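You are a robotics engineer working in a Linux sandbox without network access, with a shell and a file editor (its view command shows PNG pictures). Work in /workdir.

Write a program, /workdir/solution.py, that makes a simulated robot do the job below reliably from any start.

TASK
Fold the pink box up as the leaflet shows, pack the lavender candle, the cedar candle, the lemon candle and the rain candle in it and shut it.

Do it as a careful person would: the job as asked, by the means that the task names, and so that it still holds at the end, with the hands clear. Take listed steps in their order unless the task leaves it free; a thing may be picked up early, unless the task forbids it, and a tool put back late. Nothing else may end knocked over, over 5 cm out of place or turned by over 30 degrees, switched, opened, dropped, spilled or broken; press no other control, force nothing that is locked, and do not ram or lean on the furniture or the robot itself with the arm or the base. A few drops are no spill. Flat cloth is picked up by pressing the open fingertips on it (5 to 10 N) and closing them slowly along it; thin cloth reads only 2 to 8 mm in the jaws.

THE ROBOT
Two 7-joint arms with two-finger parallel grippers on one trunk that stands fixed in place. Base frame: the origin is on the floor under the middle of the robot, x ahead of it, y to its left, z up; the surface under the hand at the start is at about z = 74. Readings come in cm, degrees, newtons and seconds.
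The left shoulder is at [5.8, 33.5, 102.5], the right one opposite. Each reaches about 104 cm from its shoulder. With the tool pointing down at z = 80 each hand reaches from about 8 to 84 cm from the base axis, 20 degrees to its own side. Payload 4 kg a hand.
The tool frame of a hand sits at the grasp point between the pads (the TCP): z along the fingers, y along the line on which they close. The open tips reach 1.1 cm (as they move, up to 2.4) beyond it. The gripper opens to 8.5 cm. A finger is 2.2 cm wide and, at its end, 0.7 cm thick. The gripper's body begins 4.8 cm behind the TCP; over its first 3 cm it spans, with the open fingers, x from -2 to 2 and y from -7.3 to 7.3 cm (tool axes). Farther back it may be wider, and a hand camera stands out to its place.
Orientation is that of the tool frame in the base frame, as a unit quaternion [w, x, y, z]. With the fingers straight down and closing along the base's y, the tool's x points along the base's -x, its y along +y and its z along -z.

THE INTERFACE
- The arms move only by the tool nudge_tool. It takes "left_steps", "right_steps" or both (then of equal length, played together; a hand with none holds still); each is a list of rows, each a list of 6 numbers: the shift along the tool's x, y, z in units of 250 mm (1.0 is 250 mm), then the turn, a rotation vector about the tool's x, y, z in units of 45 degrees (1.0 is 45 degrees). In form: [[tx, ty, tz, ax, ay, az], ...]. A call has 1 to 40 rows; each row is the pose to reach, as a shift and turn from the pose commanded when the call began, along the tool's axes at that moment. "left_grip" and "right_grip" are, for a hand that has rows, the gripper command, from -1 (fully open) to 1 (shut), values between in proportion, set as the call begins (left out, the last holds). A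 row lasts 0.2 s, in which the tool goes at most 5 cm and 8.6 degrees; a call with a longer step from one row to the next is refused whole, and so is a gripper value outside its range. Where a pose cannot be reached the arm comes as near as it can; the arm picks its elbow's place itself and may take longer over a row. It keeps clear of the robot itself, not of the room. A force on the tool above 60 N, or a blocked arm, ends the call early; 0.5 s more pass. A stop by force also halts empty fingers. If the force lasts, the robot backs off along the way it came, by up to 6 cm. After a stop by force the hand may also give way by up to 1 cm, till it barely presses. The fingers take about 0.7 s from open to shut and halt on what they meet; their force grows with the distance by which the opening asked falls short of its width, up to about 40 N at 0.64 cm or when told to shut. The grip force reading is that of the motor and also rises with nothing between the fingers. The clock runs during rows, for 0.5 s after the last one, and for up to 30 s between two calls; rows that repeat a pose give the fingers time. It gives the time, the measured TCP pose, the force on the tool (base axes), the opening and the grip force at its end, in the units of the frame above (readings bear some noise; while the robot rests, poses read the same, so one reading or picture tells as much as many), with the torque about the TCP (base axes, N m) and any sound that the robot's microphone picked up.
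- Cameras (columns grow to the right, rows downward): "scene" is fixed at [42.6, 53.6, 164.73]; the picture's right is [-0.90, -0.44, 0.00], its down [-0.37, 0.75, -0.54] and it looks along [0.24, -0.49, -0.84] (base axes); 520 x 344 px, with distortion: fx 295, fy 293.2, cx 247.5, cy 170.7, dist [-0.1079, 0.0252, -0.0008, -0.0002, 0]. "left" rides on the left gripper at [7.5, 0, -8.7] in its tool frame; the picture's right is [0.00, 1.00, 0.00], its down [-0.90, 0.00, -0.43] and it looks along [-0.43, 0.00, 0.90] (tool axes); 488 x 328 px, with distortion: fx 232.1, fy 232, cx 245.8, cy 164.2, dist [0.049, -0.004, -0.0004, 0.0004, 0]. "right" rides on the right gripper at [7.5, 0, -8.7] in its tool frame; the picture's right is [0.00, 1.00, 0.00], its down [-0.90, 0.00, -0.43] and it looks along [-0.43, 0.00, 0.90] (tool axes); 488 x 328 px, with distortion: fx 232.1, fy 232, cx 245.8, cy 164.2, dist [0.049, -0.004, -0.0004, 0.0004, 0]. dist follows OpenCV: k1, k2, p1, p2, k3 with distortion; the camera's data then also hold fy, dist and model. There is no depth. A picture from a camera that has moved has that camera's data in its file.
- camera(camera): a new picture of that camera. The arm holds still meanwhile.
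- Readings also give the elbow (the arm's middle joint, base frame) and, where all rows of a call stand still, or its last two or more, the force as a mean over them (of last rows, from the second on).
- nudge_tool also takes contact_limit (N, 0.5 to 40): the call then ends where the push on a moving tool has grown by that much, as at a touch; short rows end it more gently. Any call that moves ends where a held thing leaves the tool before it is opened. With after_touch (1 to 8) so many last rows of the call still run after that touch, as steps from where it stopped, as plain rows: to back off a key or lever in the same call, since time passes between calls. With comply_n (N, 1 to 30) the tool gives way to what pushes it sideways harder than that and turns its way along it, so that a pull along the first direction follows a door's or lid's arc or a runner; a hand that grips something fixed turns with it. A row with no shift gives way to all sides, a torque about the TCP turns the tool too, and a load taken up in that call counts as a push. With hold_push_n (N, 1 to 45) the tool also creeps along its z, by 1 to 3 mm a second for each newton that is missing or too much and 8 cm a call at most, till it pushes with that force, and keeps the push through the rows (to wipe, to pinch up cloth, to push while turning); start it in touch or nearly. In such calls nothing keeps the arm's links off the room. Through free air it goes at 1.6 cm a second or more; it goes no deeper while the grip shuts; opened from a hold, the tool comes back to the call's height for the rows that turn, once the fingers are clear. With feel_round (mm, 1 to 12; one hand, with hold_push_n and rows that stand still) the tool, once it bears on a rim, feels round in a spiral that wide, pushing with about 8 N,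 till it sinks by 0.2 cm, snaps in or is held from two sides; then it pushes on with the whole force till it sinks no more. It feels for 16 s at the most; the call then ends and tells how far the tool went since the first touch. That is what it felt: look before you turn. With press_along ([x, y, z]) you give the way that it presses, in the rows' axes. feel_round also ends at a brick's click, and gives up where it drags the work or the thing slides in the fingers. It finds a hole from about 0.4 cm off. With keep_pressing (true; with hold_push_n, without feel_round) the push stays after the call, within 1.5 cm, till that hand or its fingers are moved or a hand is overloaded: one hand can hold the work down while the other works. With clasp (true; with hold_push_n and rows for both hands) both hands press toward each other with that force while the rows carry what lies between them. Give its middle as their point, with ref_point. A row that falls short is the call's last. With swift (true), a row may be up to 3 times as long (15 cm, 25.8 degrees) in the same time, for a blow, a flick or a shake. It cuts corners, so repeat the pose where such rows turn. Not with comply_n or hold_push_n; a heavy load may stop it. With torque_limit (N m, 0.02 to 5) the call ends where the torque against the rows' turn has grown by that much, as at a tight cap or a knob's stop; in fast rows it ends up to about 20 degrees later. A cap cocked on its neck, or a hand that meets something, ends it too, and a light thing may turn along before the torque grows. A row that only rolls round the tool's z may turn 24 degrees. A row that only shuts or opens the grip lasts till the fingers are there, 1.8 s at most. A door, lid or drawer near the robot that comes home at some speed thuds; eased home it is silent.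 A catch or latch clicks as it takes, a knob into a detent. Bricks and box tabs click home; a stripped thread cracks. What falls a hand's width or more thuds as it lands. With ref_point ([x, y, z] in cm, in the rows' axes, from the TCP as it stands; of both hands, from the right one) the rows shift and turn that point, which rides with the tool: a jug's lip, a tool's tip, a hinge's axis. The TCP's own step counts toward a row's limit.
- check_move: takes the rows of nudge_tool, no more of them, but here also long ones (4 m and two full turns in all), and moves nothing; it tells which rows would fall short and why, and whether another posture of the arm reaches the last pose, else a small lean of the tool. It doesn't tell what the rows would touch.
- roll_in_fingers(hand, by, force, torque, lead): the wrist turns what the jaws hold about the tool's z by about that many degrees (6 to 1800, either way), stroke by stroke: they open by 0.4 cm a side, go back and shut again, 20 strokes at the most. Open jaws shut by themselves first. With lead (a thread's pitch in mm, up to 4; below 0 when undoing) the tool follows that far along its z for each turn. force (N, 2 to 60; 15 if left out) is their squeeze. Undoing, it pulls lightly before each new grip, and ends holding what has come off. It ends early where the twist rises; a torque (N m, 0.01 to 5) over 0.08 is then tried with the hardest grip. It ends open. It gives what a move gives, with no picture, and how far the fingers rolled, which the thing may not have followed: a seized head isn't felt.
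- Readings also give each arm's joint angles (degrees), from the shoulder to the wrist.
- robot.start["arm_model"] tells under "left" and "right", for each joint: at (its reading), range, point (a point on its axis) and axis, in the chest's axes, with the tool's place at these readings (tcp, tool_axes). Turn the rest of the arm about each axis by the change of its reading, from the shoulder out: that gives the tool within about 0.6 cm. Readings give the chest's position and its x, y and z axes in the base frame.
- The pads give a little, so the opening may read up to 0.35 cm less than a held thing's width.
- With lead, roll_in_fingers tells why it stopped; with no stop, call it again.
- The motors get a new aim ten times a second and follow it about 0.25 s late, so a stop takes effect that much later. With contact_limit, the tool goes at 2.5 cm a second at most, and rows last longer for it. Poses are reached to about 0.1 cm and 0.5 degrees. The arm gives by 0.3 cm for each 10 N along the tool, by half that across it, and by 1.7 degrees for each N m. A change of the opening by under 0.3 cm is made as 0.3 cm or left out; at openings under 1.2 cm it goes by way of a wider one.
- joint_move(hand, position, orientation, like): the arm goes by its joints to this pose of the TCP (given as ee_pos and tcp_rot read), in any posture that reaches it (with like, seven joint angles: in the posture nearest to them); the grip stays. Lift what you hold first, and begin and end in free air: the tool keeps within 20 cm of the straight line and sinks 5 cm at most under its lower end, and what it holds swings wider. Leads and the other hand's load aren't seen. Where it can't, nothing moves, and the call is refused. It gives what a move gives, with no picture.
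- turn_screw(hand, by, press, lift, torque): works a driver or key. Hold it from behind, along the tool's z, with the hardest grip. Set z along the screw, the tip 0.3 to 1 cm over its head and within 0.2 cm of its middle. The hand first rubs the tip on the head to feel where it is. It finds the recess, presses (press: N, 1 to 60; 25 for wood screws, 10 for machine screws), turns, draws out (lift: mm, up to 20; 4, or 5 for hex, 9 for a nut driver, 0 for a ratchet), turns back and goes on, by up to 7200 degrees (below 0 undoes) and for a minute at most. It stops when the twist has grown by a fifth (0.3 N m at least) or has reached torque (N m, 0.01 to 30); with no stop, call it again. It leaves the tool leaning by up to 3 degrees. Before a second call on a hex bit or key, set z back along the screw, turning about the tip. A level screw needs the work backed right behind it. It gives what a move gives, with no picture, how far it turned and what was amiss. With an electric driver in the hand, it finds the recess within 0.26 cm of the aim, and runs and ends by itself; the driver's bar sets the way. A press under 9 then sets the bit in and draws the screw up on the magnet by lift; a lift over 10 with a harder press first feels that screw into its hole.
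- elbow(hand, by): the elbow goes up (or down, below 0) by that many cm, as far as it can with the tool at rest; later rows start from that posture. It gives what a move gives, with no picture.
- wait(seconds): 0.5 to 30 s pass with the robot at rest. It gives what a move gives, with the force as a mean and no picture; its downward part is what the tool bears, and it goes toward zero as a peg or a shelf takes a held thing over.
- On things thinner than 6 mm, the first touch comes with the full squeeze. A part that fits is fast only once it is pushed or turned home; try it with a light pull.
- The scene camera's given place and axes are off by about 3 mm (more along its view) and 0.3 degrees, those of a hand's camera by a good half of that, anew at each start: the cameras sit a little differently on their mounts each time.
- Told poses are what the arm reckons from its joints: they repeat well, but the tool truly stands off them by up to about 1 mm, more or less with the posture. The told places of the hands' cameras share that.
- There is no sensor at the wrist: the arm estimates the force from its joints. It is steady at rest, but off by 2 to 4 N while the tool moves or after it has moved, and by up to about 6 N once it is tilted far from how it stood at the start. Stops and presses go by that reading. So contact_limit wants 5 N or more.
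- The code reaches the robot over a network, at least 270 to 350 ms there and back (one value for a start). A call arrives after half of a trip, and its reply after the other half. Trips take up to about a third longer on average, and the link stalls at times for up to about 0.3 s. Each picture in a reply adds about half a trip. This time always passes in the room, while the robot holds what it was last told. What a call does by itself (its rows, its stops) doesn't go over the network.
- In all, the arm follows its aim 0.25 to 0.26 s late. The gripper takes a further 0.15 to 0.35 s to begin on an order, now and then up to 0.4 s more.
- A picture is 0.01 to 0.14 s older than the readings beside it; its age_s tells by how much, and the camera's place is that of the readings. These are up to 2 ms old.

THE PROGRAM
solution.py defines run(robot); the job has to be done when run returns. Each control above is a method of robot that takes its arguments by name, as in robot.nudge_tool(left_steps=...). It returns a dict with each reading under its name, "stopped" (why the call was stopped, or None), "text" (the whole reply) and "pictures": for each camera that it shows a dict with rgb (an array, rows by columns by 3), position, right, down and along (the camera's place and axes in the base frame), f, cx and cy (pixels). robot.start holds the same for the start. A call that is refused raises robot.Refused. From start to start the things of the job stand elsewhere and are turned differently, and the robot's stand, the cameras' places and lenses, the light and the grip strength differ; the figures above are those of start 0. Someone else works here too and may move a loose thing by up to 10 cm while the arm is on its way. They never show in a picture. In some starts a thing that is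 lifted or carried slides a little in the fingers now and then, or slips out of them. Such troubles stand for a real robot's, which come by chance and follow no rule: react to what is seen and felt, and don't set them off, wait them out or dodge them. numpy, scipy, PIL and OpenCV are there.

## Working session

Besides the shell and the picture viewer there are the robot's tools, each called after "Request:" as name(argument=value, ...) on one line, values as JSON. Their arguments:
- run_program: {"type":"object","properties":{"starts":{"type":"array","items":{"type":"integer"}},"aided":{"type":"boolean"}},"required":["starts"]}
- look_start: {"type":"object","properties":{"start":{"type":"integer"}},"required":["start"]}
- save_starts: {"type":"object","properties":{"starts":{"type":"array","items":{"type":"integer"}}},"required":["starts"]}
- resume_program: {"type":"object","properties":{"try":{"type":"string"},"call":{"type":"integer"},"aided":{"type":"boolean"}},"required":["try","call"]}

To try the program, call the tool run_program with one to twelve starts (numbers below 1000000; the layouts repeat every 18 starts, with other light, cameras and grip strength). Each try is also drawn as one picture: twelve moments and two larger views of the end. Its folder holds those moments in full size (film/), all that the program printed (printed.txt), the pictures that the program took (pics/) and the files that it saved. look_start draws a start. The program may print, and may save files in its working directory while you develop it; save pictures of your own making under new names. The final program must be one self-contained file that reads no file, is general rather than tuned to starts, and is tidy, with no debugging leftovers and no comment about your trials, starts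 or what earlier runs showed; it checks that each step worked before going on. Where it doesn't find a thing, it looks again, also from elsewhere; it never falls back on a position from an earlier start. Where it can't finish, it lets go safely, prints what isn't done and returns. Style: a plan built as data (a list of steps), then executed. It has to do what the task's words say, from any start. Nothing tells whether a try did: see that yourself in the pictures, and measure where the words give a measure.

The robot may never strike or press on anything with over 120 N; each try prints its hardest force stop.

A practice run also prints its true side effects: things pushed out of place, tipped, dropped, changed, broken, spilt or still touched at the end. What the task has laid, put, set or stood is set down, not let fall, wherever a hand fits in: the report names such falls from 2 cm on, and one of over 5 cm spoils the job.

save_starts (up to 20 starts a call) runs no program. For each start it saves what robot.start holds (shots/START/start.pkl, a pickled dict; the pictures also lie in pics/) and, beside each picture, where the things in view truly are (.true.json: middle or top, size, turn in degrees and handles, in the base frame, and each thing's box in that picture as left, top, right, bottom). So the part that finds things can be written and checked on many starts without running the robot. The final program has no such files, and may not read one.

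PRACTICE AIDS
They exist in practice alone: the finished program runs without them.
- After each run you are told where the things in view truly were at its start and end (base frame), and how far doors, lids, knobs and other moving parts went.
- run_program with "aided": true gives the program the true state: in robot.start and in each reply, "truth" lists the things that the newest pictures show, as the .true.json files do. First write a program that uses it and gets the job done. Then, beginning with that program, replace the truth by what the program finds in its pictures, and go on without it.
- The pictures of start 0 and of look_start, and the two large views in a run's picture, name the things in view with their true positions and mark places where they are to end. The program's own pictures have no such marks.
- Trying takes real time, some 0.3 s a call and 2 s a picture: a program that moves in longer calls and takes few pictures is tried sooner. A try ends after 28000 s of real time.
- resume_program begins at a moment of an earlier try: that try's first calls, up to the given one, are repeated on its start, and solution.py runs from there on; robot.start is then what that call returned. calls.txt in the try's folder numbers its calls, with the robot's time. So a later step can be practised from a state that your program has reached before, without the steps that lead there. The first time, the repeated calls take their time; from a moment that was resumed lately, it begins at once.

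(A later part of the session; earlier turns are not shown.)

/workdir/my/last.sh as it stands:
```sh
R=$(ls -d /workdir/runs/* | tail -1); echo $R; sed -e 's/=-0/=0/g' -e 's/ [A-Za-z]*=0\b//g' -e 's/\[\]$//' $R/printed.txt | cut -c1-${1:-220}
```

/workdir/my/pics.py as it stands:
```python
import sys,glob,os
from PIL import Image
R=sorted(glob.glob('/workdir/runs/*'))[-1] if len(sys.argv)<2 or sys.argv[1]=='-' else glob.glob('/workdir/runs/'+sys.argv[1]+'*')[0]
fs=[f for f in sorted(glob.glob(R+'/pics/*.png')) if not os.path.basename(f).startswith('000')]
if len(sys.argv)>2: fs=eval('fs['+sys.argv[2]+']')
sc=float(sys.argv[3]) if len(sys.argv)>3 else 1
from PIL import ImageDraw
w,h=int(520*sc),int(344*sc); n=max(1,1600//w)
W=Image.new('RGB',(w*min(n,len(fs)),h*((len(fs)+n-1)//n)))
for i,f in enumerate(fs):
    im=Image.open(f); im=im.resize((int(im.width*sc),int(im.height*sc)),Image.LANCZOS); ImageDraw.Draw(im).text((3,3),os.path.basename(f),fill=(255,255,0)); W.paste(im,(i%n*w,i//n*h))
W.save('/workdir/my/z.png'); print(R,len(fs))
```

Request:
run_program(starts=[0], aided=true)

```text
start 0: the program ran to its end; ended at 128 s after 55 calls; force stops 0; side effects: sampler is still touched; picture: runs/010_start0/film.png
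truly, at the start (base frame, cm): pink box middle [66.9, 6.4, 74.1], turned -179.0 degrees; lavender candle middle [66.6, 41.9, 75.7], turned 0.0 degrees; pink box inside top [66.9, 6.3, 74.3], turned -179.0 degrees; cedar candle middle [58.1, 38.6, 75.7], turned -152.0 degrees; lemon candle middle [62.7, -34.8, 75.7], turned -153.0 degrees; rain candle middle [74.3, -32.1, 75.7], turned 71.0 degrees; pink box right lid wing middle [57.5, -15.9, 74.1], turned to 0.0 degrees (shut 90.0, open 0.0); pink box right front ear middle [56.1, 17.6, 74.1], turned to -0.0 degrees (shut 90.0, open 0.0); pink box right back ear middle [56.3, -4.8, 74.1], turned to 0.0 degrees (shut 90.0, open 0.0); pink box lid middle [67.2, -15.5, 74.1], turned to 0.0 degrees (shut 90.0, open 0.0); pink box lid flap middle [67.3, -25.7, 74.1], turned to 0.0 degrees (shut 90.0, open 0.0); pink box inner wall middle [66.7, 23.4, 74.1], turned to -0.0 degrees (shut 90.0, open 0.0); pink box back wall middle [67.0, -4.8, 74.1], turned to -0.0 degrees (shut 90.0, open 0.0); pink box wall top middle [66.8, 20.6, 74.1], turned to -0.0 degrees (shut 90.0, open 0.0); pink box front wall middle [66.8, 17.7, 74.1], turned to -0.0 degrees (shut 90.0, open 0.0); pink box right side middle [56.2, 6.3, 74.1], turned to -0.0 degrees (shut 90.0, open 0.0)
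truly, at the end (base frame, cm): pink box middle [53.5, 6.2, 74.1], turned -172.0 degrees; lavender candle middle [66.6, 41.9, 75.7], turned 0.0 degrees; pink box inside top [53.5, 6.1, 74.3], turned -172.0 degrees; cedar candle middle [58.1, 38.6, 75.7], turned -152.0 degrees; lemon candle middle [62.7, -34.8, 75.7], turned -153.0 degrees; rain candle middle [74.3, -32.1, 75.7], turned 71.0 degrees; pink box back wall middle [55.0, -4.9, 74.2], turned to 0.1 degrees (shut 90.0, open 0.0); pink box right side middle [45.0, 5.1, 76.7], turned to 80.5 degrees (shut 90.0, open 0.0); pink box left side middle [62.1, 7.4, 76.7], turned to 78.3 degrees (shut 90.0, open 0.0); pink box left back ear middle [63.6, -3.6, 76.6], turned to -0.5 degrees (shut 90.0, open 0.0); pink box left front ear middle [60.5, 18.6, 76.6], turned to -0.5 degrees (shut 90.0, open 0.0); pink box lid middle [56.5, -15.5, 74.2], turned to -0.1 degrees (shut 90.0, open 0.0); pink box front wall middle [51.9, 17.4, 74.2], turned to 0.1 degrees (shut 90.0, open 0.0); pink box right front ear middle [43.4, 16.2, 76.7], turned to -1.2 degrees (shut 90.0, open 0.0); pink box right lid wing middle [46.9, -17.1, 74.2], turned to -0.0 degrees (shut 90.0, open 0.0); pink box wall top middle [51.5, 20.2, 74.2], turned to 0.1 degrees (shut 90.0, open 0.0)
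truly, parts that move: pink box right lid wing turns from 90 (shut) to 0 (open) degrees: 0 at the start, 0 to 0 on the way, -0 at the end; pink box right front ear turns from 90 (shut) to 0 (open) degrees: -0 at the start, -2.8 to -0 on the way, -1.2 at the end; pink box right back ear turns from 90 (shut) to 0 (open) degrees: 0 at the start, -2.7 to 0 on the way, -1.2 at the end; pink box lid turns from 90 (shut) to 0 (open) degrees: 0 at the start, -0.1 to 0 on the way, -0.1 at the end; pink box lid flap turns from 90 (shut) to 0 (open) degrees: 0 at the start, 0 to 0 on the way, 0 at the end; pink box inner wall turns from 90 (shut) to 0 (open) degrees: -0 at the start, -0 to -0 on the way, 0 at the end; pink box back wall turns from 90 (shut) to 0 (open) degrees: -0 at the start, -0.1 to 13.2 on the way, 0.1 at the end; pink box wall top turns from 90 (shut) to 0 (open) degrees: -0 at the start, -0 to 0.1 on the way, 0.1 at the end
=0 nBE=-3 fFE=1 fS=21 nFE=-3 IW=0 BW=0 fBE=0 nW=-0 []
#37 released: L[56.0 11.9 76.4] F[0.6 4.3 12.8] R[39.0 -1.0 87.8] F[-2.2 1.0 -1.4] | box ([54.1, 5.9, 74.1], -175.0, 0) FW=0 WT=0 fFE=1 fS=21 IW=0 nFE=-1 nS=81 nBE=-1 BW=0 fBE=0 nW=-0 []
== end of s_near call 38
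#42 hold: L[68.8 12.2 84.2] F[-1.3 2.0 -0.8] R[52.2 0.3 76.5] F[-4.1 -3.6 16.3] | box ([53.9, 6.0, 74.1], -175.0, 0) BW=0 nS=81 nBE=-1 fS=21 fFE=1 fBE=0 LID=0 FW=0 nFE=-1 nW=-0 WT=0 []
#43 beside: L[68.9 11.2 76.7] F[-0.9 2.2 0.3] R[52.2 0.3 76.5] F[-3.8 -3.5 16.3] | box ([53.9, 6.0, 74.1], -175.0, 0) fS=21 BW=0 nS=80 nBE=-1 fFE=1 fBE=0 LID=0 FW=0 nFE=-1 nW=-0 WT=0 []
#44 10: L[67.8 11.1 76.6] F[0.7 2.7 -0.6] R[52.2 0.3 76.5] F[-3.7 -3.5 16.4] | box ([53.9, 6.0, 74.1], -175.0, 0) fS=21 BW=0 fFE=1 nS=80 nBE=-1 fBE=0 FW=0 LID=0 WT=0 nFE=-1 nW=-0 []
#45 20: L[67.6 11.1 76.7] F[2.3 2.3 -0.2] R[52.2 0.3 76.5] F[-3.6 -3.5 16.5] | box ([53.9, 6.0, 74.1], -175.0, 0) fS=22 BW=0 fFE=1 nS=80 nBE=-1 fBE=0 FW=0 LID=0 WT=0 nFE=-1 nW=-0 []
#46 30: L[67.3 11.1 77.2] F[3.4 3.4 -1.6] R[52.2 0.3 76.5] F[-3.7 -3.4 16.4] | box ([53.9, 6.0, 74.1], -175.0, 0) fS=30 BW=0 fFE=1 nS=80 nBE=-1 fBE=0 FW=0 LID=0 WT=0 nFE=-1 nW=-0 []
#47 40: L[66.8 11.1 78.0] F[3.9 2.0 -2.0] R[52.2 0.3 76.5] F[-3.6 -3.3 16.4] | box ([53.9, 6.0, 74.1], -175.0, 0) fS=40 BW=0 fFE=1 nS=80 nBE=-1 fBE=0 FW=0 LID=0 WT=0 nFE=-1 nW=-0 []
#48 50: L[66.2 11.1 78.6] F[4.1 1.7 -2.5] R[52.2 0.3 76.5] F[-3.6 -3.2 16.4] | box ([53.9, 6.1, 74.1], -175.0, 0) fS=50 BW=0 fFE=1 nS=80 nBE=-1 fBE=0 FW=0 LID=0 WT=0 nFE=-1 nW=-0 []
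#49 120: L[61.1 10.7 79.7] F[5.0 4.1 -0.3] R[52.2 0.4 76.5] F[-4.1 -2.7 16.4] | box ([53.7, 6.1, 74.1], -174.0, 0) fS=118 BW=0 fFE=1 nS=80 nBE=-1 fBE=0 FW=0 WT=0 IW=0 LID=0 nFE=-1 []
#50 12: L[59.2 10.5 79.7] F[8.6 3.9 0.9] R[52.1 0.4 76.5] F[-5.1 -2.3 16.7] | box ([53.5, 6.2, 74.1], -173.0, 0) fS=137 BW=0 fFE=-4 nS=80 nBE=-1 fBE=-4 FW=0 WT=0 IW=0 LID=-0 nFE=-1 []
#51 13: L[59.0 10.5 79.6] F[8.8 3.4 1.7] R[52.1 0.4 76.5] F[-5.1 -2.2 16.6] | box ([53.5, 6.2, 74.1], -172.0, 0) fS=139 BW=0 fFE=-8 nS=80 nBE=-1 fBE=-8 FW=0 WT=0 IW=0 LID=-0 nFE=-1 []
#52 14: L[58.8 10.6 79.5] F[8.8 3.7 3.4] R[52.1 0.4 76.5] F[-5.4 -2.4 17.1] | box ([53.5, 6.2, 74.1], -172.0, 0) fS=141 BW=0 fFE=-12 nS=80 nBE=-1 fBE=-12 FW=0 WT=0 IW=0 nFE=-1 LID=-0 []
#53 released: L[65.7 10.9 85.2] F[-0.7 1.0 -2.6] R[52.1 0.4 76.5] F[-5.2 -1.9 16.6] | box ([53.5, 6.2, 74.1], -172.0, 0) BW=0 nS=80 nBE=-1 fS=78 fBE=-0 fFE=-0 LID=-0 FW=0 nFE=-1 nW=-0 WT=0 []
== end of s_far call 55
```

```bash
cd /workdir; sh my/last.sh; python3 my/pics.py - : 1.5
```

```text
/workdir/runs/010_start0
box [66.90952205  6.44156804 74.        ] 0.5226588657322769
#5 hold: L[68.0 0.9 75.4] F[-0.8 0.3 5.2] R[40.0 -25.0 100.0] F[-0.9 0.9 -0.3] | box ([67.0, 6.4, 74.1], -179.0, 0) 
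#6 slid: L[54.7 0.9 75.4] F[3.7 1.6 6.0] R[40.0 -25.0 100.0] F[-1.0 0.8 -0.4] | box ([55.4, 6.3, 74.1], -178.0, 0) 
box [55.26  6.34 74.  ] 2.38383493774508
#10 hold: L[56.5 0.9 75.4] F[-1.3 1.7 5.5] R[40.0 -25.0 100.0] F[-0.7 0.9 -0.2] | box ([55.3, 6.3, 74.1], -178.0, 0) 
#11 slid: L[54.6 0.8 75.4] F[3.0 0.5 3.3] R[40.0 -25.0 100.0] F[-0.8 0.9 -0.2] | box ([53.9, 6.2, 74.1], -178.0, 0) 
box [53.8   6.24 74.  ] 1.883923236654477
#15 hold: L[55.0 0.7 75.4] F[-0.4 0.6 5.9] R[40.0 -25.0 100.0] F[-0.5 1.3 -0.4] | box ([53.8, 6.2, 74.1], -178.0, 0) 
#16 slid: L[54.6 0.8 75.4] F[2.0 1.5 4.2] R[40.0 -25.0 100.0] F[-0.5 1.3 -0.4] | box ([53.5, 6.3, 74.1], -179.0, 0) 
box [53.46  6.28 74.  ] 1.18736509052443
== end of s_slide call 19
#22 hold: L[64.2 9.6 76.6] F[-4.6 4.7 14.5] R[40.0 -25.0 100.0] F[-0.3 1.4 -0.9] | box ([53.5, 6.3, 74.2], -179.0, 0) 
#23 below: L[64.2 9.6 76.6] F[-4.6 4.7 14.6] R[38.3 0.6 73.9] F[-2.1 1.3 -0.5] | box ([53.5, 6.3, 74.2], -179.0, 0) 
#24 tip: L[64.4 9.6 77.0] F[-2.4 3.2 18.7] R[50.8 1.0 92.8] F[-3.7 1.5 -1.4] | box ([58.0, 6.5, 82.0], 177.0, 61) fS=57 nS=5 fFE=3 BW=13 
#27 down: L[64.3 9.5 76.5] F[-0.8 2.2 12.8] R[38.2 0.7 73.9] F[-1.1 0.8 -1.2] | box ([54.0, 6.0, 76.3], -178.0, 16) fS=15 fFE=1 nS=1 FW=1 BW=3 
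#28 free: L[64.0 9.7 83.7] F[0.2 1.2 -2.7] R[38.2 0.7 73.9] F[-1.0 0.8 -1.0] | box ([53.4, 6.0, 74.2], -177.0, 0) nS=1 fS=21 fFE=1 FW=1 
== end of s_tip call 28
#31 hold: L[55.6 11.9 76.5] F[-4.3 4.7 14.2] R[38.2 0.7 73.9] F[-1.7 1.3 -0.6] | box ([53.4, 6.0, 74.1], -177.0, 0) FW=1 nS=1 fFE=1 fS=21 
#32 120: L[56.0 11.9 76.4] F[0.8 4.2 12.5] R[46.4 2.4 80.1] F[-4.8 0.3 0.2] | box ([54.1, 5.9, 74.1], -175.0, 0) nS=120 FW=1 fFE=1 fS=21 
#33 13: L[56.0 11.9 76.4] F[0.9 4.2 12.5] R[47.1 2.5 79.8] F[-3.9 0.1 1.3] | box ([54.1, 5.9, 74.1], -175.0, 0) nS=128 fFE=1 fS=21 
#34 14: L[56.0 11.9 76.4] F[0.9 4.2 12.6] R[47.4 2.5 79.7] F[-4.1 1.9 1.6] | box ([54.1, 5.9, 74.1], -175.0, 0) nS=132 fFE=1 fS=21 
#35 15: L[56.0 11.9 76.4] F[0.8 4.3 12.6] R[47.7 2.5 79.5] F[-6.3 1.7 2.5] | box ([54.1, 5.9, 74.1], -175.0, 0) nS=135 nBE=-2 fFE=1 fS=21 nFE=-2 
#36 held: L[56.0 11.9 76.4] F[0.7 4.3 12.6] R[47.7 2.5 79.5] F[-5.4 1.9 2.5] | box ([54.1, 5.9, 74.1], -175.0, 0) nS=136 nBE=-3 fFE=1 fS=21 nFE=-3 
#37 released: L[56.0 11.9 76.4] F[0.6 4.3 12.8] R[39.0 -1.0 87.8] F[-2.2 1.0 -1.4] | box ([54.1, 5.9, 74.1], -175.0, 0) fFE=1 fS=21 nFE=-1 nS=81 nBE=-1 
== end of s_near call 38
#42 hold: L[68.8 12.2 84.2] F[-1.3 2.0 -0.8] R[52.2 0.3 76.5] F[-4.1 -3.6 16.3] | box ([53.9, 6.0, 74.1], -175.0, 0) nS=81 nBE=-1 fS=21 fFE=1 nFE=-1 
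#43 beside: L[68.9 11.2 76.7] F[-0.9 2.2 0.3] R[52.2 0.3 76.5] F[-3.8 -3.5 16.3] | box ([53.9, 6.0, 74.1], -175.0, 0) fS=21 nS=80 nBE=-1 fFE=1 nFE=-1 
#44 10: L[67.8 11.1 76.6] F[0.7 2.7 -0.6] R[52.2 0.3 76.5] F[-3.7 -3.5 16.4] | box ([53.9, 6.0, 74.1], -175.0, 0) fS=21 fFE=1 nS=80 nBE=-1 nFE=-1 
#45 20: L[67.6 11.1 76.7] F[2.3 2.3 -0.2] R[52.2 0.3 76.5] F[-3.6 -3.5 16.5] | box ([53.9, 6.0, 74.1], -175.0, 0) fS=22 fFE=1 nS=80 nBE=-1 nFE=-1 
#46 30: L[67.3 11.1 77.2] F[3.4 3.4 -1.6] R[52.2 0.3 76.5] F[-3.7 -3.4 16.4] | box ([53.9, 6.0, 74.1], -175.0, 0) fS=30 fFE=1 nS=80 nBE=-1 nFE=-1 
#47 40: L[66.8 11.1 78.0] F[3.9 2.0 -2.0] R[52.2 0.3 76.5] F[-3.6 -3.3 16.4] | box ([53.9, 6.0, 74.1], -175.0, 0) fS=40 fFE=1 nS=80 nBE=-1 nFE=-1 
#48 50: L[66.2 11.1 78.6] F[4.1 1.7 -2.5] R[52.2 0.3 76.5] F[-3.6 -3.2 16.4] | box ([53.9, 6.1, 74.1], -175.0, 0) fS=50 fFE=1 nS=80 nBE=-1 nFE=-1 
#49 120: L[61.1 10.7 79.7] F[5.0 4.1 -0.3] R[52.2 0.4 76.5] F[-4.1 -2.7 16.4] | box ([53.7, 6.1, 74.1], -174.0, 0) fS=118 fFE=1 nS=80 nBE=-1 nFE=-1 
#50 12: L[59.2 10.5 79.7] F[8.6 3.9 0.9] R[52.1 0.4 76.5] F[-5.1 -2.3 16.7] | box ([53.5, 6.2, 74.1], -173.0, 0) fS=137 fFE=-4 nS=80 nBE=-1 fBE=-4 nFE=-1 
#51 13: L[59.0 10.5 79.6] F[8.8 3.4 1.7] R[52.1 0.4 76.5] F[-5.1 -2.2 16.6] | box ([53.5, 6.2, 74.1], -172.0, 0) fS=139 fFE=-8 nS=80 nBE=-1 fBE=-8 nFE=-1 
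#52 14: L[58.8 10.6 79.5] F[8.8 3.7 3.4] R[52.1 0.4 76.5] F[-5.4 -2.4 17.1] | box ([53.5, 6.2, 74.1], -172.0, 0) fS=141 fFE=-12 nS=80 nBE=-1 fBE=-12 nFE=-1 
#53 released: L[65.7 10.9 85.2] F[-0.7 1.0 -2.6] R[52.1 0.4 76.5] F[-5.2 -1.9 16.6] | box ([53.5, 6.2, 74.1], -172.0, 0) nS=80 nBE=-1 fS=78 nFE=-1 
== end of s_far call 55
/workdir/runs/010_start0 4
```

View /workdir/my/z.png

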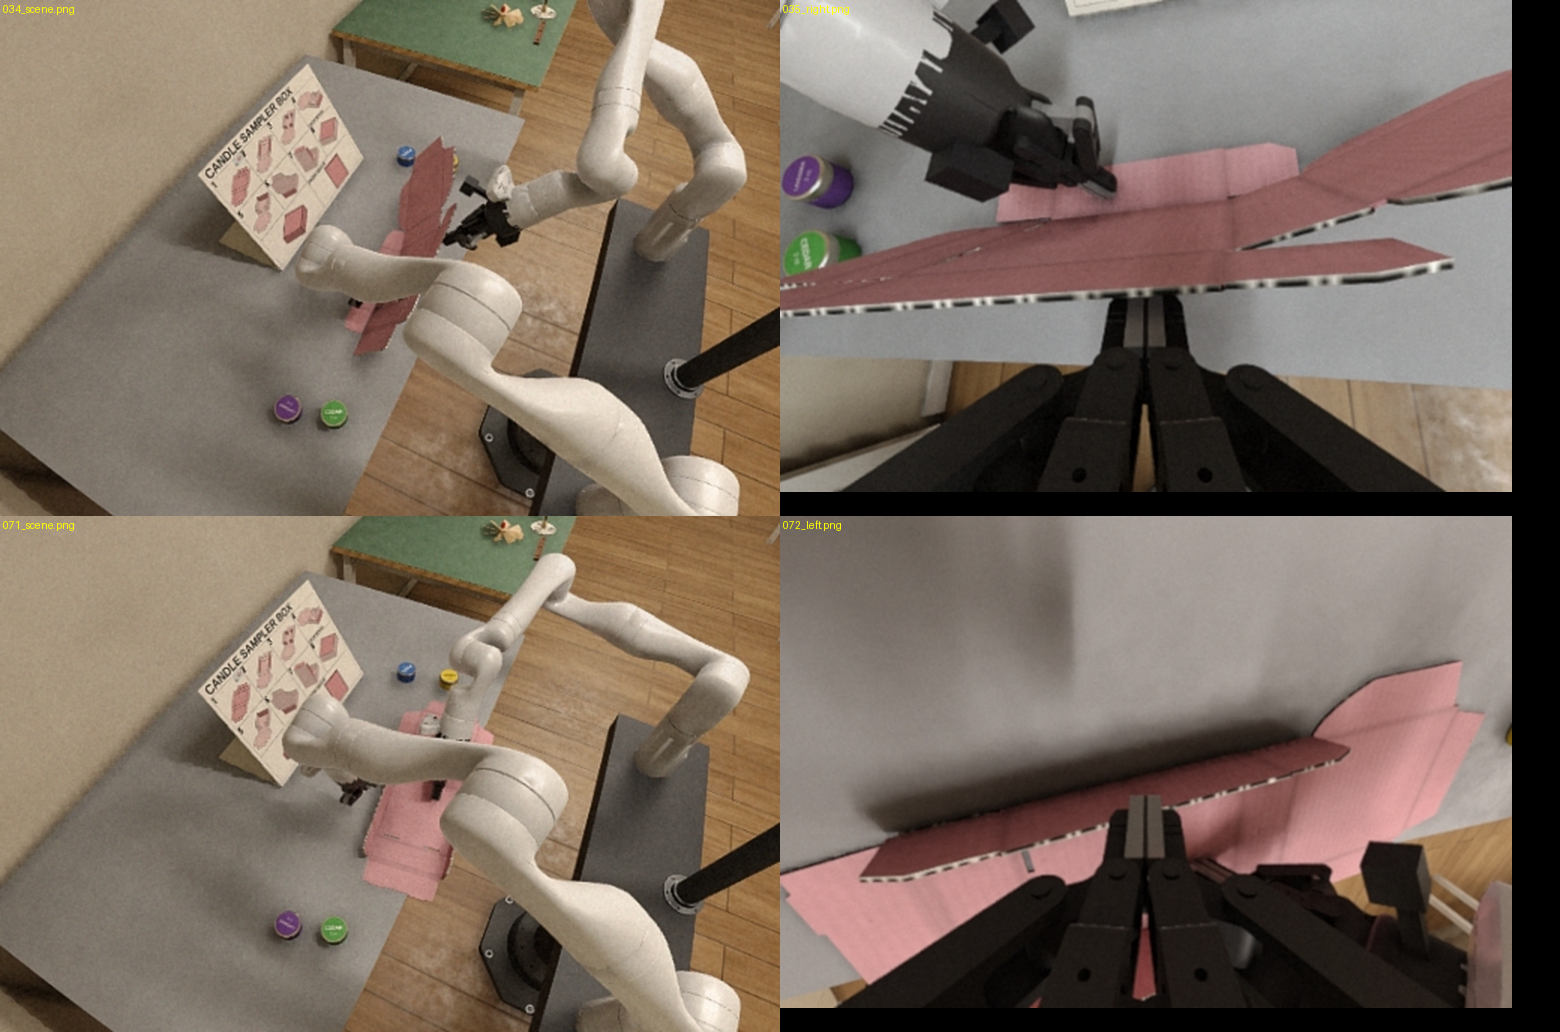

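```bash
cd /workdir; cat my/lib0.py; echo ------; cat my/e5.py; cat my/last.sh; cat my/pics.py; cat my/proj.py; cat my/tr.py
```

```text
import numpy as np, cv2, pickle, json
from scipy.spatial.transform import Rotation as Rot, Slerp

def quat_R(q):
    return Rot.from_quat([q[1], q[2], q[3], q[0]]).as_matrix()
def R_quat(R):
    x,y,z,w = Rot.from_matrix(R).as_quat(); return [float(w),float(x),float(y),float(z)]
def unit(v):
    v=np.asarray(v,float); return v/np.linalg.norm(v)
def frame(z, y):
    z=unit(z); y=np.asarray(y,float); y=unit(y-z*(y@z)); return np.column_stack([np.cross(y,z),y,z])
def rot(axis,deg):
    return Rot.from_rotvec(unit(axis)*np.radians(deg)).as_matrix()

class Arms:
    def __init__(s, robot):
        s.r=robot; s.last=robot.start; s.cmd={}; s.n=0
        for h in ('left','right'): s.sync(h)
    def meas(s,h):
        return np.array(s.last[h+'_ee_pos'],float), quat_R(s.last[h+'_tcp_rot'])
    def sync(s,h): s.cmd[h]=s.meas(h)
    def path(s,h,ways,step=4.0,turn=8.0):
        out=[]; p,R=s.cmd[h]
        for q,Q in ways:
            q=np.asarray(q,float); rv=Rot.from_matrix(R.T@Q).as_rotvec()
            n=max(1,int(np.ceil(max(np.linalg.norm(q-p)/step,np.degrees(np.linalg.norm(rv))/turn))))
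            for i in range(1,n+1): out.append((p+(q-p)*i/n, R@Rot.from_rotvec(rv*i/n).as_matrix()))
            p,R=q,Q
        return out
    def rows(s,h,poses):
        p,R=s.cmd[h]
        return [[float(v) for v in np.r_[R.T@(q-p)/25, np.degrees(Rot.from_matrix(R.T@Q).as_rotvec())/45]] for q,Q in poses]
    def go(s,left=None,right=None,lg=None,rg=None,step=4.0,turn=8.0,**kw):
        P={}
        for h,w,g in (('left',left,lg),('right',right,rg)):
            if w is not None: P[h]=s.path(h,w,step,turn)
            elif g is not None: P[h]=[s.cmd[h]]*4
        n=max(len(v) for v in P.values())
        for h in P: P[h]=P[h]+[P[h][-1]]*(n-len(P[h]))
        for i in range(0,n,40):
            a={h+'_steps':s.rows(h,P[h][i:i+40]) for h in P}
            for h,g in (('left',lg),('right',rg)):
                if g is not None: a[h+'_grip']=float(np.clip(1-2*g/8.5,-1,1))
            s.last=s.r.nudge_tool(**a,**kw); s.n+=1
            for h in P: s.cmd[h]=P[h][i:i+40][-1]
            if s.last['stopped'] and 'held thing' in s.last['stopped'] and not kw.get('_again'):
                print('held-thing stop; going on')
                for h in P: s.sync(h)
                return s.go(**{h:[P[h][-1]] for h in P},step=step,turn=turn,**kw)
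            if s.last['stopped']:
                print('STOPPED',s.last['stopped'][:75]) if 'contact_limit' not in kw else None
                for h in P: s.sync(h)
                break
        for h in P:
            p,R=s.meas(h); e=np.linalg.norm(p-s.cmd[h][0]); a=np.degrees(Rot.from_matrix(R.T@s.cmd[h][1]).magnitude())
            if e>1.0 or a>2: print('off',h,round(e,2),round(a,1),s.last[h+'_joint angles'],s.last['text'].split('chest axes')[1][60:])
            if e>1.5 or a>4: s.sync(h)
        return s.last
    def cam(s,c):
        r=s.r.camera(camera=c); s.n+=1; s.lastcam=r
        return r['pictures'][c]

def tip_len(w):
    return 1.1+np.sqrt(5.75**2-(3.7-(8.54-w)/2)**2)-4.4
SHORT={'right side':'nS','left side':'fS','right front ear':'nFE','left front ear':'fFE','right back ear':'nBE','left back ear':'fBE','front wall':'FW','wall top':'WT','inner wall':'IW','back wall':'BW','lid':'LID','lid flap':'FLAP','right lid wing':'nW','left lid wing':'fW'}
def tr(r):
    return {t['name']:t for t in r.get('truth',[])}
def show(A,tag='',r=None):
    r=r or A.last; T=tr(r)
    s=' '.join(f"{SHORT[n[9:]]}={t['now']:.0f}" for n,t in T.items() if 'now' in t)
    b=T.get('pink box')
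    f=lambda v:'['+' '.join(f'{x:.1f}' for x in v)+']'
    L=A.last
    print(f"#{A.n} {tag}: L{f(L['left_ee_pos'])} F{f(L['left_contact_force'])} R{f(L['right_ee_pos'])} F{f(L['right_contact_force'])} | box {(b['centre'],b['yaw'],b['tilt']) if b else None} {s}", [l for l in L['text'].split('\n') if 'sound' in l or 'hear' in l])
class Box:
    def __init__(s,c,yaw,z=74.0):
        s.o=np.array([c[0],c[1],z]); s.R=rot([0,0,1],yaw)
    def p(s,x,y,z): return s.o+s.R@np.array([x,y,z],float)
    def tip(s,xyz,R,w=0,off=(0,0)):
        Q=s.R@R
        return (s.p(*xyz)-Q@np.array([off[0],off[1],tip_len(w)]),Q)
def true_box(r):
    T=tr(r); b=T['pink box']; return Box(b['centre'],b['yaw']+180)
D=frame([0,0,-1],[0,1,0])
X,Y,Z=np.eye(3)
D2=rot(Z,180)@D
def true_box(r):
    T=tr(r); b=T['pink box']; yaw=b['yaw']+180; c=np.array(b['centre'][:2])
    loc={'pink box back wall':(0,-8.65),'pink box front wall':(0,8.65),'pink box right side':(-8.15,0),'pink box left side':(8.15,0)}
    P=[(np.zeros(2),c)]+[(np.array(v),np.array(T[n]['pivot'][:2])) for n,v in loc.items() if n in T]
    if len(P)>=3:
        a=np.array([p[0] for p in P]); w=np.array([p[1] for p in P]); am=a.mean(0); wm=w.mean(0); a=a-am; w=w-wm
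        yaw=np.degrees(np.arctan2((a[:,0]*w[:,1]-a[:,1]*w[:,0]).sum(),(a*w).sum())); c=wm-rot(Z,yaw)[:2,:2]@am
    return Box(c,yaw)
def flip(A):
    p=A.cmd['right'][0]; q=A.cmd['left'][0]
    A.go(right=[(p,rot(Z,a)@D) for a in (-90,-180)],left=[(q,rot(Z,a)@D) for a in (90,180)],lg=0,rg=0)
def hold(A,h,B,xy,R,depth=0.8,w=0,above=7):
    A.go(**{h:[B.tip((*xy,above),R,w),B.tip((*xy,1.2),R,w)]})
    A.go(**{h:[B.tip((*xy,-0.5),R,w)]},step=0.2,contact_limit=8)
    p,Q=A.cmd[h]
    A.go(**{h:[(p-[0,0,depth],Q)]},step=0.3); show(A,'hold')
def up(A,h,dz=8):
    p,Q=A.cmd[h]; A.go(**{h:[(p+[0,0,dz],Q)]})

def wait(A,t):
    A.last=A.r.wait(seconds=t); A.n+=1
def lean(toward,deg,R=None):
    """tool whose wrist leans toward the given level direction"""
    return rot(np.cross(Z,toward),deg)@(D2 if R is None else R)
def fold_pose(B,h,d0,L,a,R,s=1.2,w=0,zmin=None):
    d0=np.asarray(d0,float); t=np.radians(a); d=d0*np.cos(t)+Z*np.sin(t); n=-d0*np.sin(t)+Z*np.cos(t)
    ax=np.cross(d0,Z); tz=R[:,2]-ax*(R[:,2]@ax); tz=unit(tz)
    edge_first=tz@n<0
    c=np.asarray(h,float)+L*d-0.13*n+s*(tz if edge_first else -d)
    f=unit(np.cross(ax,tz)); f=f if f@(n-d)>0 else -f
    m=f if edge_first else n
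    rr=0.3; k=R.T@m
    off=np.abs(k[0])*(1.1-rr)+np.abs(k[1])*(0.72-rr)
    lead=np.abs((R.T@f)[0])*(1.1-rr)+np.abs((R.T@f)[1])*(0.72-rr)
    tip=c-f*lead-m*rr+tz*rr
    if zmin is not None: tip[2]=max(tip[2],zmin)
    return B.tip(tip,R,w)
------
EDGE=48.55
def s_slide(A):
    flip(A)
    A.go(right=[([40,-25,100],D2)],lg=8.5)
    for i in range(4):
        B=true_box(A.last); G=Box([EDGE+5.2,B.o[1]],0)
        yaw=np.degrees(np.arctan2(B.R[1,0],B.R[0,0])); print('box',B.o,yaw)
        if abs(B.o[0]-G.o[0])<0.4 and abs(yaw)<1.5: break
        hold(A,'left',B,(1,-5.5),D2,0.3,8.5,3)
        p,R=A.cmd['left']; q,Q=G.tip((1,-5.5,0),D2,8.5); q[2]=p[2]; q+=0.3*unit(q-p)
        A.go(left=[(q,Q)],step=0.5,turn=1); show(A,f'slid')
        up(A,'left',3)
    up(A,'left',4); A.go(lg=0)
RN=rot(X,12)@rot(Y,-40)@D2
def s_tip(A):
    B=true_box(A.last)
    hold(A,'left',B,(10.6,2),lean(Y,25,lean(X,5)),0.9)
    A.go(right=[B.tip((-18,-5,8),RN),B.tip((-18,-5,-2),RN),B.tip((-13.5,-5,-2),RN)]); show(A,'below')
    path=[fold_pose(B,(8.15,-5,0.13),-X,21.45,a,RN,1.8) for a in range(0,66,5)]
    A.go(right=path,step=1.5); show(A,'tip'); A.cam('scene');A.cam('right')
    A.go(right=path[::-1]+[B.tip((-13.5,-5,-2),RN)],step=1.5); show(A,'down')
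    up(A,'left',8); show(A,'free')
def s_near(A):
    B=true_box(A.last)
    hold(A,'left',B,(2.5,4.5),lean(Y,30),0.9)
    B=true_box(A.last)
    path=[fold_pose(B,(-8.15,-3,0.13),-X,5.15,a,rot(X,12)@rot(Y,-40+max(0,a-80)*0.3)@D2) for a in list(range(0,131,10))+[134,138]]
    A.go(right=[B.tip((-16,-3,-2),RN)]+path[:13],step=0.7); show(A,'120')
    for i in range(13,16):
        A.go(right=[path[i]],step=0.4); show(A,f'{i}')
    wait(A,10); show(A,'held')
    A.go(right=path[:6:-1]+[B.tip((-13,-3,5),RN),B.tip((-13,-6,12),RN)],step=1.5); show(A,'released')
    up(A,'left',10)
def s_far(A):
    B=true_box(A.last)
    RF=lean(Y,20,lean(X,5))
    A.go(left=[B.tip((15.2,4,8),RF)],right=[B.tip((-2,-4.5,12),lean(-Y,30))])
    hold(A,'right',B,(-2,-4.5),lean(-Y,30),0.9)
    B=true_box(A.last)
    path=[fold_pose(B,(8.05,3,0.13),X,5.15,a,RF,zmin=0.4) for a in list(range(10,131,10))+[134,138]]
    A.go(left=[B.tip((15.2,3,0.5),RF)]); show(A,'beside')
    for i in range(5):
        A.go(left=[path[i]],step=0.5); show(A,f'{i*10+10}')
    A.go(left=path[5:12],step=0.7); show(A,'120')
    for i in range(12,15):
        A.go(left=[path[i]],step=0.4); show(A,f'{i}')
    A.go(left=path[:5:-1]+[B.tip((12,3,9),RF)],step=1.5); show(A,'released')
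    A.cam('scene'); A.cam('left')
def run(robot):
    A=Arms(robot)
    for f in STAGES:
        f(A); print('== end of',f.__name__,'call',A.n)
STAGES=[s_slide,s_tip,s_near,s_far]
R=$(ls -d /workdir/runs/* | tail -1); echo $R; sed -e 's/=-0/=0/g' -e 's/ [A-Za-z]*=0\b//g' -e 's/\[\]$//' $R/printed.txt | cut -c1-${1:-220}
import sys,glob,os
from PIL import Image
R=sorted(glob.glob('/workdir/runs/*'))[-1] if len(sys.argv)<2 or sys.argv[1]=='-' else glob.glob('/workdir/runs/'+sys.argv[1]+'*')[0]
fs=[f for f in sorted(glob.glob(R+'/pics/*.png')) if not os.path.basename(f).startswith('000')]
if len(sys.argv)>2: fs=eval('fs['+sys.argv[2]+']')
sc=float(sys.argv[3]) if len(sys.argv)>3 else 1
from PIL import ImageDraw
w,h=int(520*sc),int(344*sc); n=max(1,1600//w)
W=Image.new('RGB',(w*min(n,len(fs)),h*((len(fs)+n-1)//n)))
for i,f in enumerate(fs):
    im=Image.open(f); im=im.resize((int(im.width*sc),int(im.height*sc)),Image.LANCZOS); ImageDraw.Draw(im).text((3,3),os.path.basename(f),fill=(255,255,0)); W.paste(im,(i%n*w,i//n*h))
W.save('/workdir/my/z.png'); print(R,len(fs))
import numpy as np, cv2
def ray(p,uv):
    K=np.array([[p['f'],0,p['cx']],[0,p.get('fy',p['f']),p['cy']],[0,0,1]])
    n=cv2.undistortPoints(np.array(uv,float).reshape(-1,1,2),K,np.array(p['dist'],float)).reshape(-1,2)
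    return n[:,:1]*np.array(p['right'])+n[:,1:]*np.array(p['down'])+np.array(p['along'])
def onz(p,uv,z):
    d=ray(p,uv); o=np.array(p['position']); return o+d*((z-o[2])/d[:,2:])
def project(p,P):
    P=np.asarray(P,float); sh=P.shape[:-1]; d=P.reshape(-1,3)-np.array(p['position'])
    z=d@np.array(p['along']); x=d@np.array(p['right'])/z; y=d@np.array(p['down'])/z
    k1,k2,p1,p2,k3=p['dist']; r=x*x+y*y; f=1+k1*r+k2*r*r+k3*r**3
    u=p['f']*(x*f+2*p1*x*y+p2*(r+2*x*x))+p['cx']; v=p.get('fy',p['f'])*(y*f+p1*(r+2*y*y)+2*p2*x*y)+p['cy']
    bad=(z<=0)|(r>2.5); u[bad]=-1e4
    return np.stack([u,v],-1).reshape(*sh,2)
def load(path):
    import json
    p=json.load(open(path+'.json')); p['rgb']=cv2.imread(path+'.png')[...,::-1].copy(); return p
def ortho(p,c,yaw,xr,yr,z,res=30):
    a=np.radians(yaw); ex=np.array([np.cos(a),np.sin(a)]); ey=np.array([-np.sin(a),np.cos(a)])
    X,Y=np.meshgrid(np.arange(xr[1],xr[0],-1/res),np.arange(yr[1],yr[0],-1/res),indexing='ij')
    P=np.dstack([np.array(c[:2])+X[...,None]*ex+Y[...,None]*ey,np.full(X.shape,z)])
    uv=project(p,P).astype(np.float32)
    return cv2.remap(p['rgb'],uv[...,0],uv[...,1],cv2.INTER_CUBIC)
import json,numpy as np
def truth(s):
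    T={}
    for c in ('scene','left','right'):
        for t in json.load(open(f'/workdir/shots/{s}/pics/000_{c}.true.json'))['things']:
            T.setdefault(t['name'],t)
    return T
```

```bash
cd /workdir; ls; ls runs; ls runs/010_start0 runs/010_start0/pics; cat my/kin.py; cat shots/0/pics/*scene*.true.json | head -150
```

```text
my
pics
runs
shots
solution.py
start0
002_start0
003_start0
004_start0
005_start0
006_start0
007_start0
008_start0
009_start0
010_start0
runs/010_start0:
calls.txt
film
film.png
pics
printed.txt
solution.py

runs/010_start0/pics:
000_left.json
000_left.png
000_right.json
000_right.png
000_scene.json
000_scene.png
034_scene.json
034_scene.png
035_right.json
035_right.png
071_scene.json
071_scene.png
072_left.json
072_left.png
import numpy as np, pickle, sys
sys.path.insert(0,'/workdir/my')
from lib0 import *
S0=pickle.load(open('/workdir/shots/0/start.pkl','rb'))
CH=np.array([0,0,102.48])
def rod(a,t):
    K=np.array([[0,-a[2],a[1]],[a[2],0,-a[0]],[-a[1],a[0],0]]); return np.eye(3)+np.sin(t)*K+(1-np.cos(t))*K@K
class Kin:
    def __init__(s,h):
        m=S0['arm_model'][h]; s.at=np.radians(m['at']); s.rg=np.radians(m['range']); s.pt=np.array(m['point'])+CH
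        s.ax=np.array([unit(a) for a in m['axis']]); s.tcp=np.array(m['tcp'])+CH; s.R=np.array(m['tool_axes']).T; s.h=h
    def fk(s,q):
        R=np.eye(3); t=np.zeros(3); P=[];Ax=[]
        for i in range(7):
            P.append(R@s.pt[i]+t); Ax.append(R@s.ax[i])
            Q=rod(s.ax[i],q[i]-s.at[i]); t=t+R@(s.pt[i]-Q@s.pt[i]); R=R@Q
        return R@s.tcp+t,R@s.R,np.array(P),np.array(Ax)
    def ik(s,p,R,q,it=40,pull=0.0):
        q=q.copy()
        for k in range(it):
            t,Q,P,Ax=s.fk(q)
            e=np.r_[(p-t)/30,Rot.from_matrix(R@Q.T).as_rotvec()]
            if np.linalg.norm(e)<1e-4 and (k>3 or not pull): break
            J=np.vstack([np.cross(Ax,t-P).T/30,Ax.T])
            free=np.ones(7)
            for _ in range(2):
                Jf=J*free; Ji=Jf.T@np.linalg.inv(Jf@Jf.T+1e-3*np.eye(6)); dq=Ji@e
                if pull and k<4:
                    m=(q-s.rg.mean(1))/(np.diff(s.rg,axis=1)[:,0]/2); g=-pull*m**7
                    dq+=(np.eye(7)-Ji@Jf)@(g*free)
                hit=((q+dq<s.rg[:,0])|(q+dq>s.rg[:,1]))&(free>0)
                if not hit.any(): break
                free[hit]=0
            dq*=min(1,0.3/(np.abs(dq).max()+1e-9)); q=np.clip(q+dq,s.rg[:,0],s.rg[:,1])
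        t,Q,P,Ax=s.fk(q)
        return q,np.linalg.norm(p-t),np.degrees(Rot.from_matrix(R@Q.T).magnitude())
    def follow(s,ways,q=None):
        q=s.at.copy() if q is None else q; out=[]
        p,R=s.fk(q)[:2]
        for w,W in ways:
            w=np.asarray(w,float); rv=Rot.from_matrix(R.T@W).as_rotvec(); n=int(max(np.linalg.norm(w-p)/3,np.linalg.norm(rv)/0.12))+1
            for i in range(1,n+1): q,e,a=s.ik(p+(w-p)*i/n,R@Rot.from_rotvec(rv*i/n).as_matrix(),q,10,0.1)
            out.append((q.copy(),e,a)); p,R=w,W
        return out
K={h:Kin(h) for h in ('left','right')}
if __name__=='__main__':
    for h,q in (('right',[38.0,73.8,-59.7,130.5,119.8,116.8,-175.0]),('left',[-21.7,68.8,-50.6,83.1,24.1,28.6,158.6])):
        t,R,P,Ax=K[h].fk(np.radians(q)); print(t.round(1),R.round(2),P.round(1))
{"time_s": 0.0, "things": [{"name": "pink box", "centre": [66.9, 6.4, 74.1], "size": [16.3, 17.3, 0.3], "yaw": -179.0, "tilt": 0, "foot_top_z": [74.0, 74.3], "box": [213, 157, 272, 212]}, {"name": "lavender candle", "centre": [66.6, 41.9, 75.7], "size": [5.1, 5.1, 3.4], "yaw": 0.0, "tilt": 0, "foot_top_z": [74.0, 77.4], "box": [183, 263, 202, 283]}, {"name": "pink box inside", "top": [66.9, 6.3, 74.3], "size": [13.6, 13.6], "yaw": -179.0}, {"name": "cedar candle", "centre": [58.1, 38.6, 75.7], "size": [5.1, 5.1, 3.4], "yaw": -152.0, "tilt": 0, "foot_top_z": [74.0, 77.4], "box": [214, 266, 232, 286]}, {"name": "lemon candle", "centre": [62.7, -34.8, 75.7], "size": [5.1, 5.1, 3.4], "yaw": -153.0, "tilt": 0, "foot_top_z": [74.0, 77.4], "box": [293, 102, 306, 115]}, {"name": "rain candle", "centre": [74.3, -32.1, 75.7], "size": [5.1, 5.1, 3.4], "yaw": 71.0, "tilt": 0, "foot_top_z": [74.0, 77.4], "box": [265, 97, 278, 111]}, {"name": "pink box right lid wing", "centre": [57.5, -15.9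, 74.1], "handles": [[56.0, -17.1, 74.1]], "moves": "turns", "axis": [-0.01, 1.0, 0.0], "pivot": [59.5, -15.6, 74.1], "now": 0.0, "shut_open": [90.0, 0.0]}, {"name": "pink box right front ear", "centre": [56.1, 17.6, 74.1], "handles": [[56.5, 19.9, 74.1]], "moves": "turns", "axis": [1.0, 0.01, 0.0], "pivot": [56.1, 14.7, 74.1], "now": -0.0, "shut_open": [90.0, 0.0], "box": [249, 212, 269, 232]}, {"name": "pink box right back ear", "centre": [56.3, -4.8, 74.1], "handles": [[56.8, -7.0, 74.1]], "moves": "turns", "axis": [-1.0, -0.01, 0.0], "pivot": [56.2, -2.0, 74.1], "now": 0.0, "shut_open": [90.0, 0.0]}, {"name": "pink box lid", "centre": [67.2, -15.5, 74.1], "moves": "turns", "axis": [-1.0, -0.01, 0.0], "pivot": [67.1, -7.3, 74.1], "now": 0.0, "shut_open": [90.0, 0.0], "box": [244, 120, 278, 157]}, {"name": "pink box lid flap", "centre": [67.3, -25.7, 74.1], "handles": [[67.3, -27.1, 74.1]], "moves": "turns", "axis": [-1.0, -0.01, 0.0], "pivot": [67.2, -23.6, 74.1], "now": 0.0, "shut_open": [90.0, 0.0], "box": [263, 114, 286, 126]}, {"name": "pink box inner wall", "centre": [66.7, 23.4, 74.1], "handles": [[66.7, 25.1, 74.1]], "moves": "turns", "axis": [1.0, 0.01, 0.0], "pivot": [66.8, 20.9, 74.1], "now": -0.0, "shut_open": [90.0, 0.0], "box": [199, 208, 247, 239]}, {"name": "pink box back wall", "centre": [67.0, -4.8, 74.1], "moves": "turns", "axis": [-1.0, -0.01, 0.0], "pivot": [67.0, -2.2, 74.1], "now": -0.0, "shut_open": [90.0, 0.0], "box": [236, 147, 274, 172]}, {"name": "pink box wall top", "centre": [66.8, 20.6, 74.1], "moves": "turns", "axis": [1.0, 0.01, 0.0], "pivot": [66.8, 20.2, 74.1], "now": -0.0, "shut_open": [90.0, 0.0], "box": [206, 207, 248, 226]}, {"name": "pink box front wall", "centre": [66.8, 17.7, 74.1], "moves": "turns", "axis": [1.0, 0.01, 0.0], "pivot":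 [66.8, 15.1, 74.1], "now": -0.0, "shut_open": [90.0, 0.0], "box": [206, 194, 256, 225]}, {"name": "pink box right side", "centre": [56.2, 6.3, 74.1], "moves": "turns", "axis": [-0.01, 1.0, 0.0], "pivot": [58.8, 6.4, 74.1], "now": -0.0, "shut_open": [90.0, 0.0], "box": [256, 206, 272, 218]}]}
```

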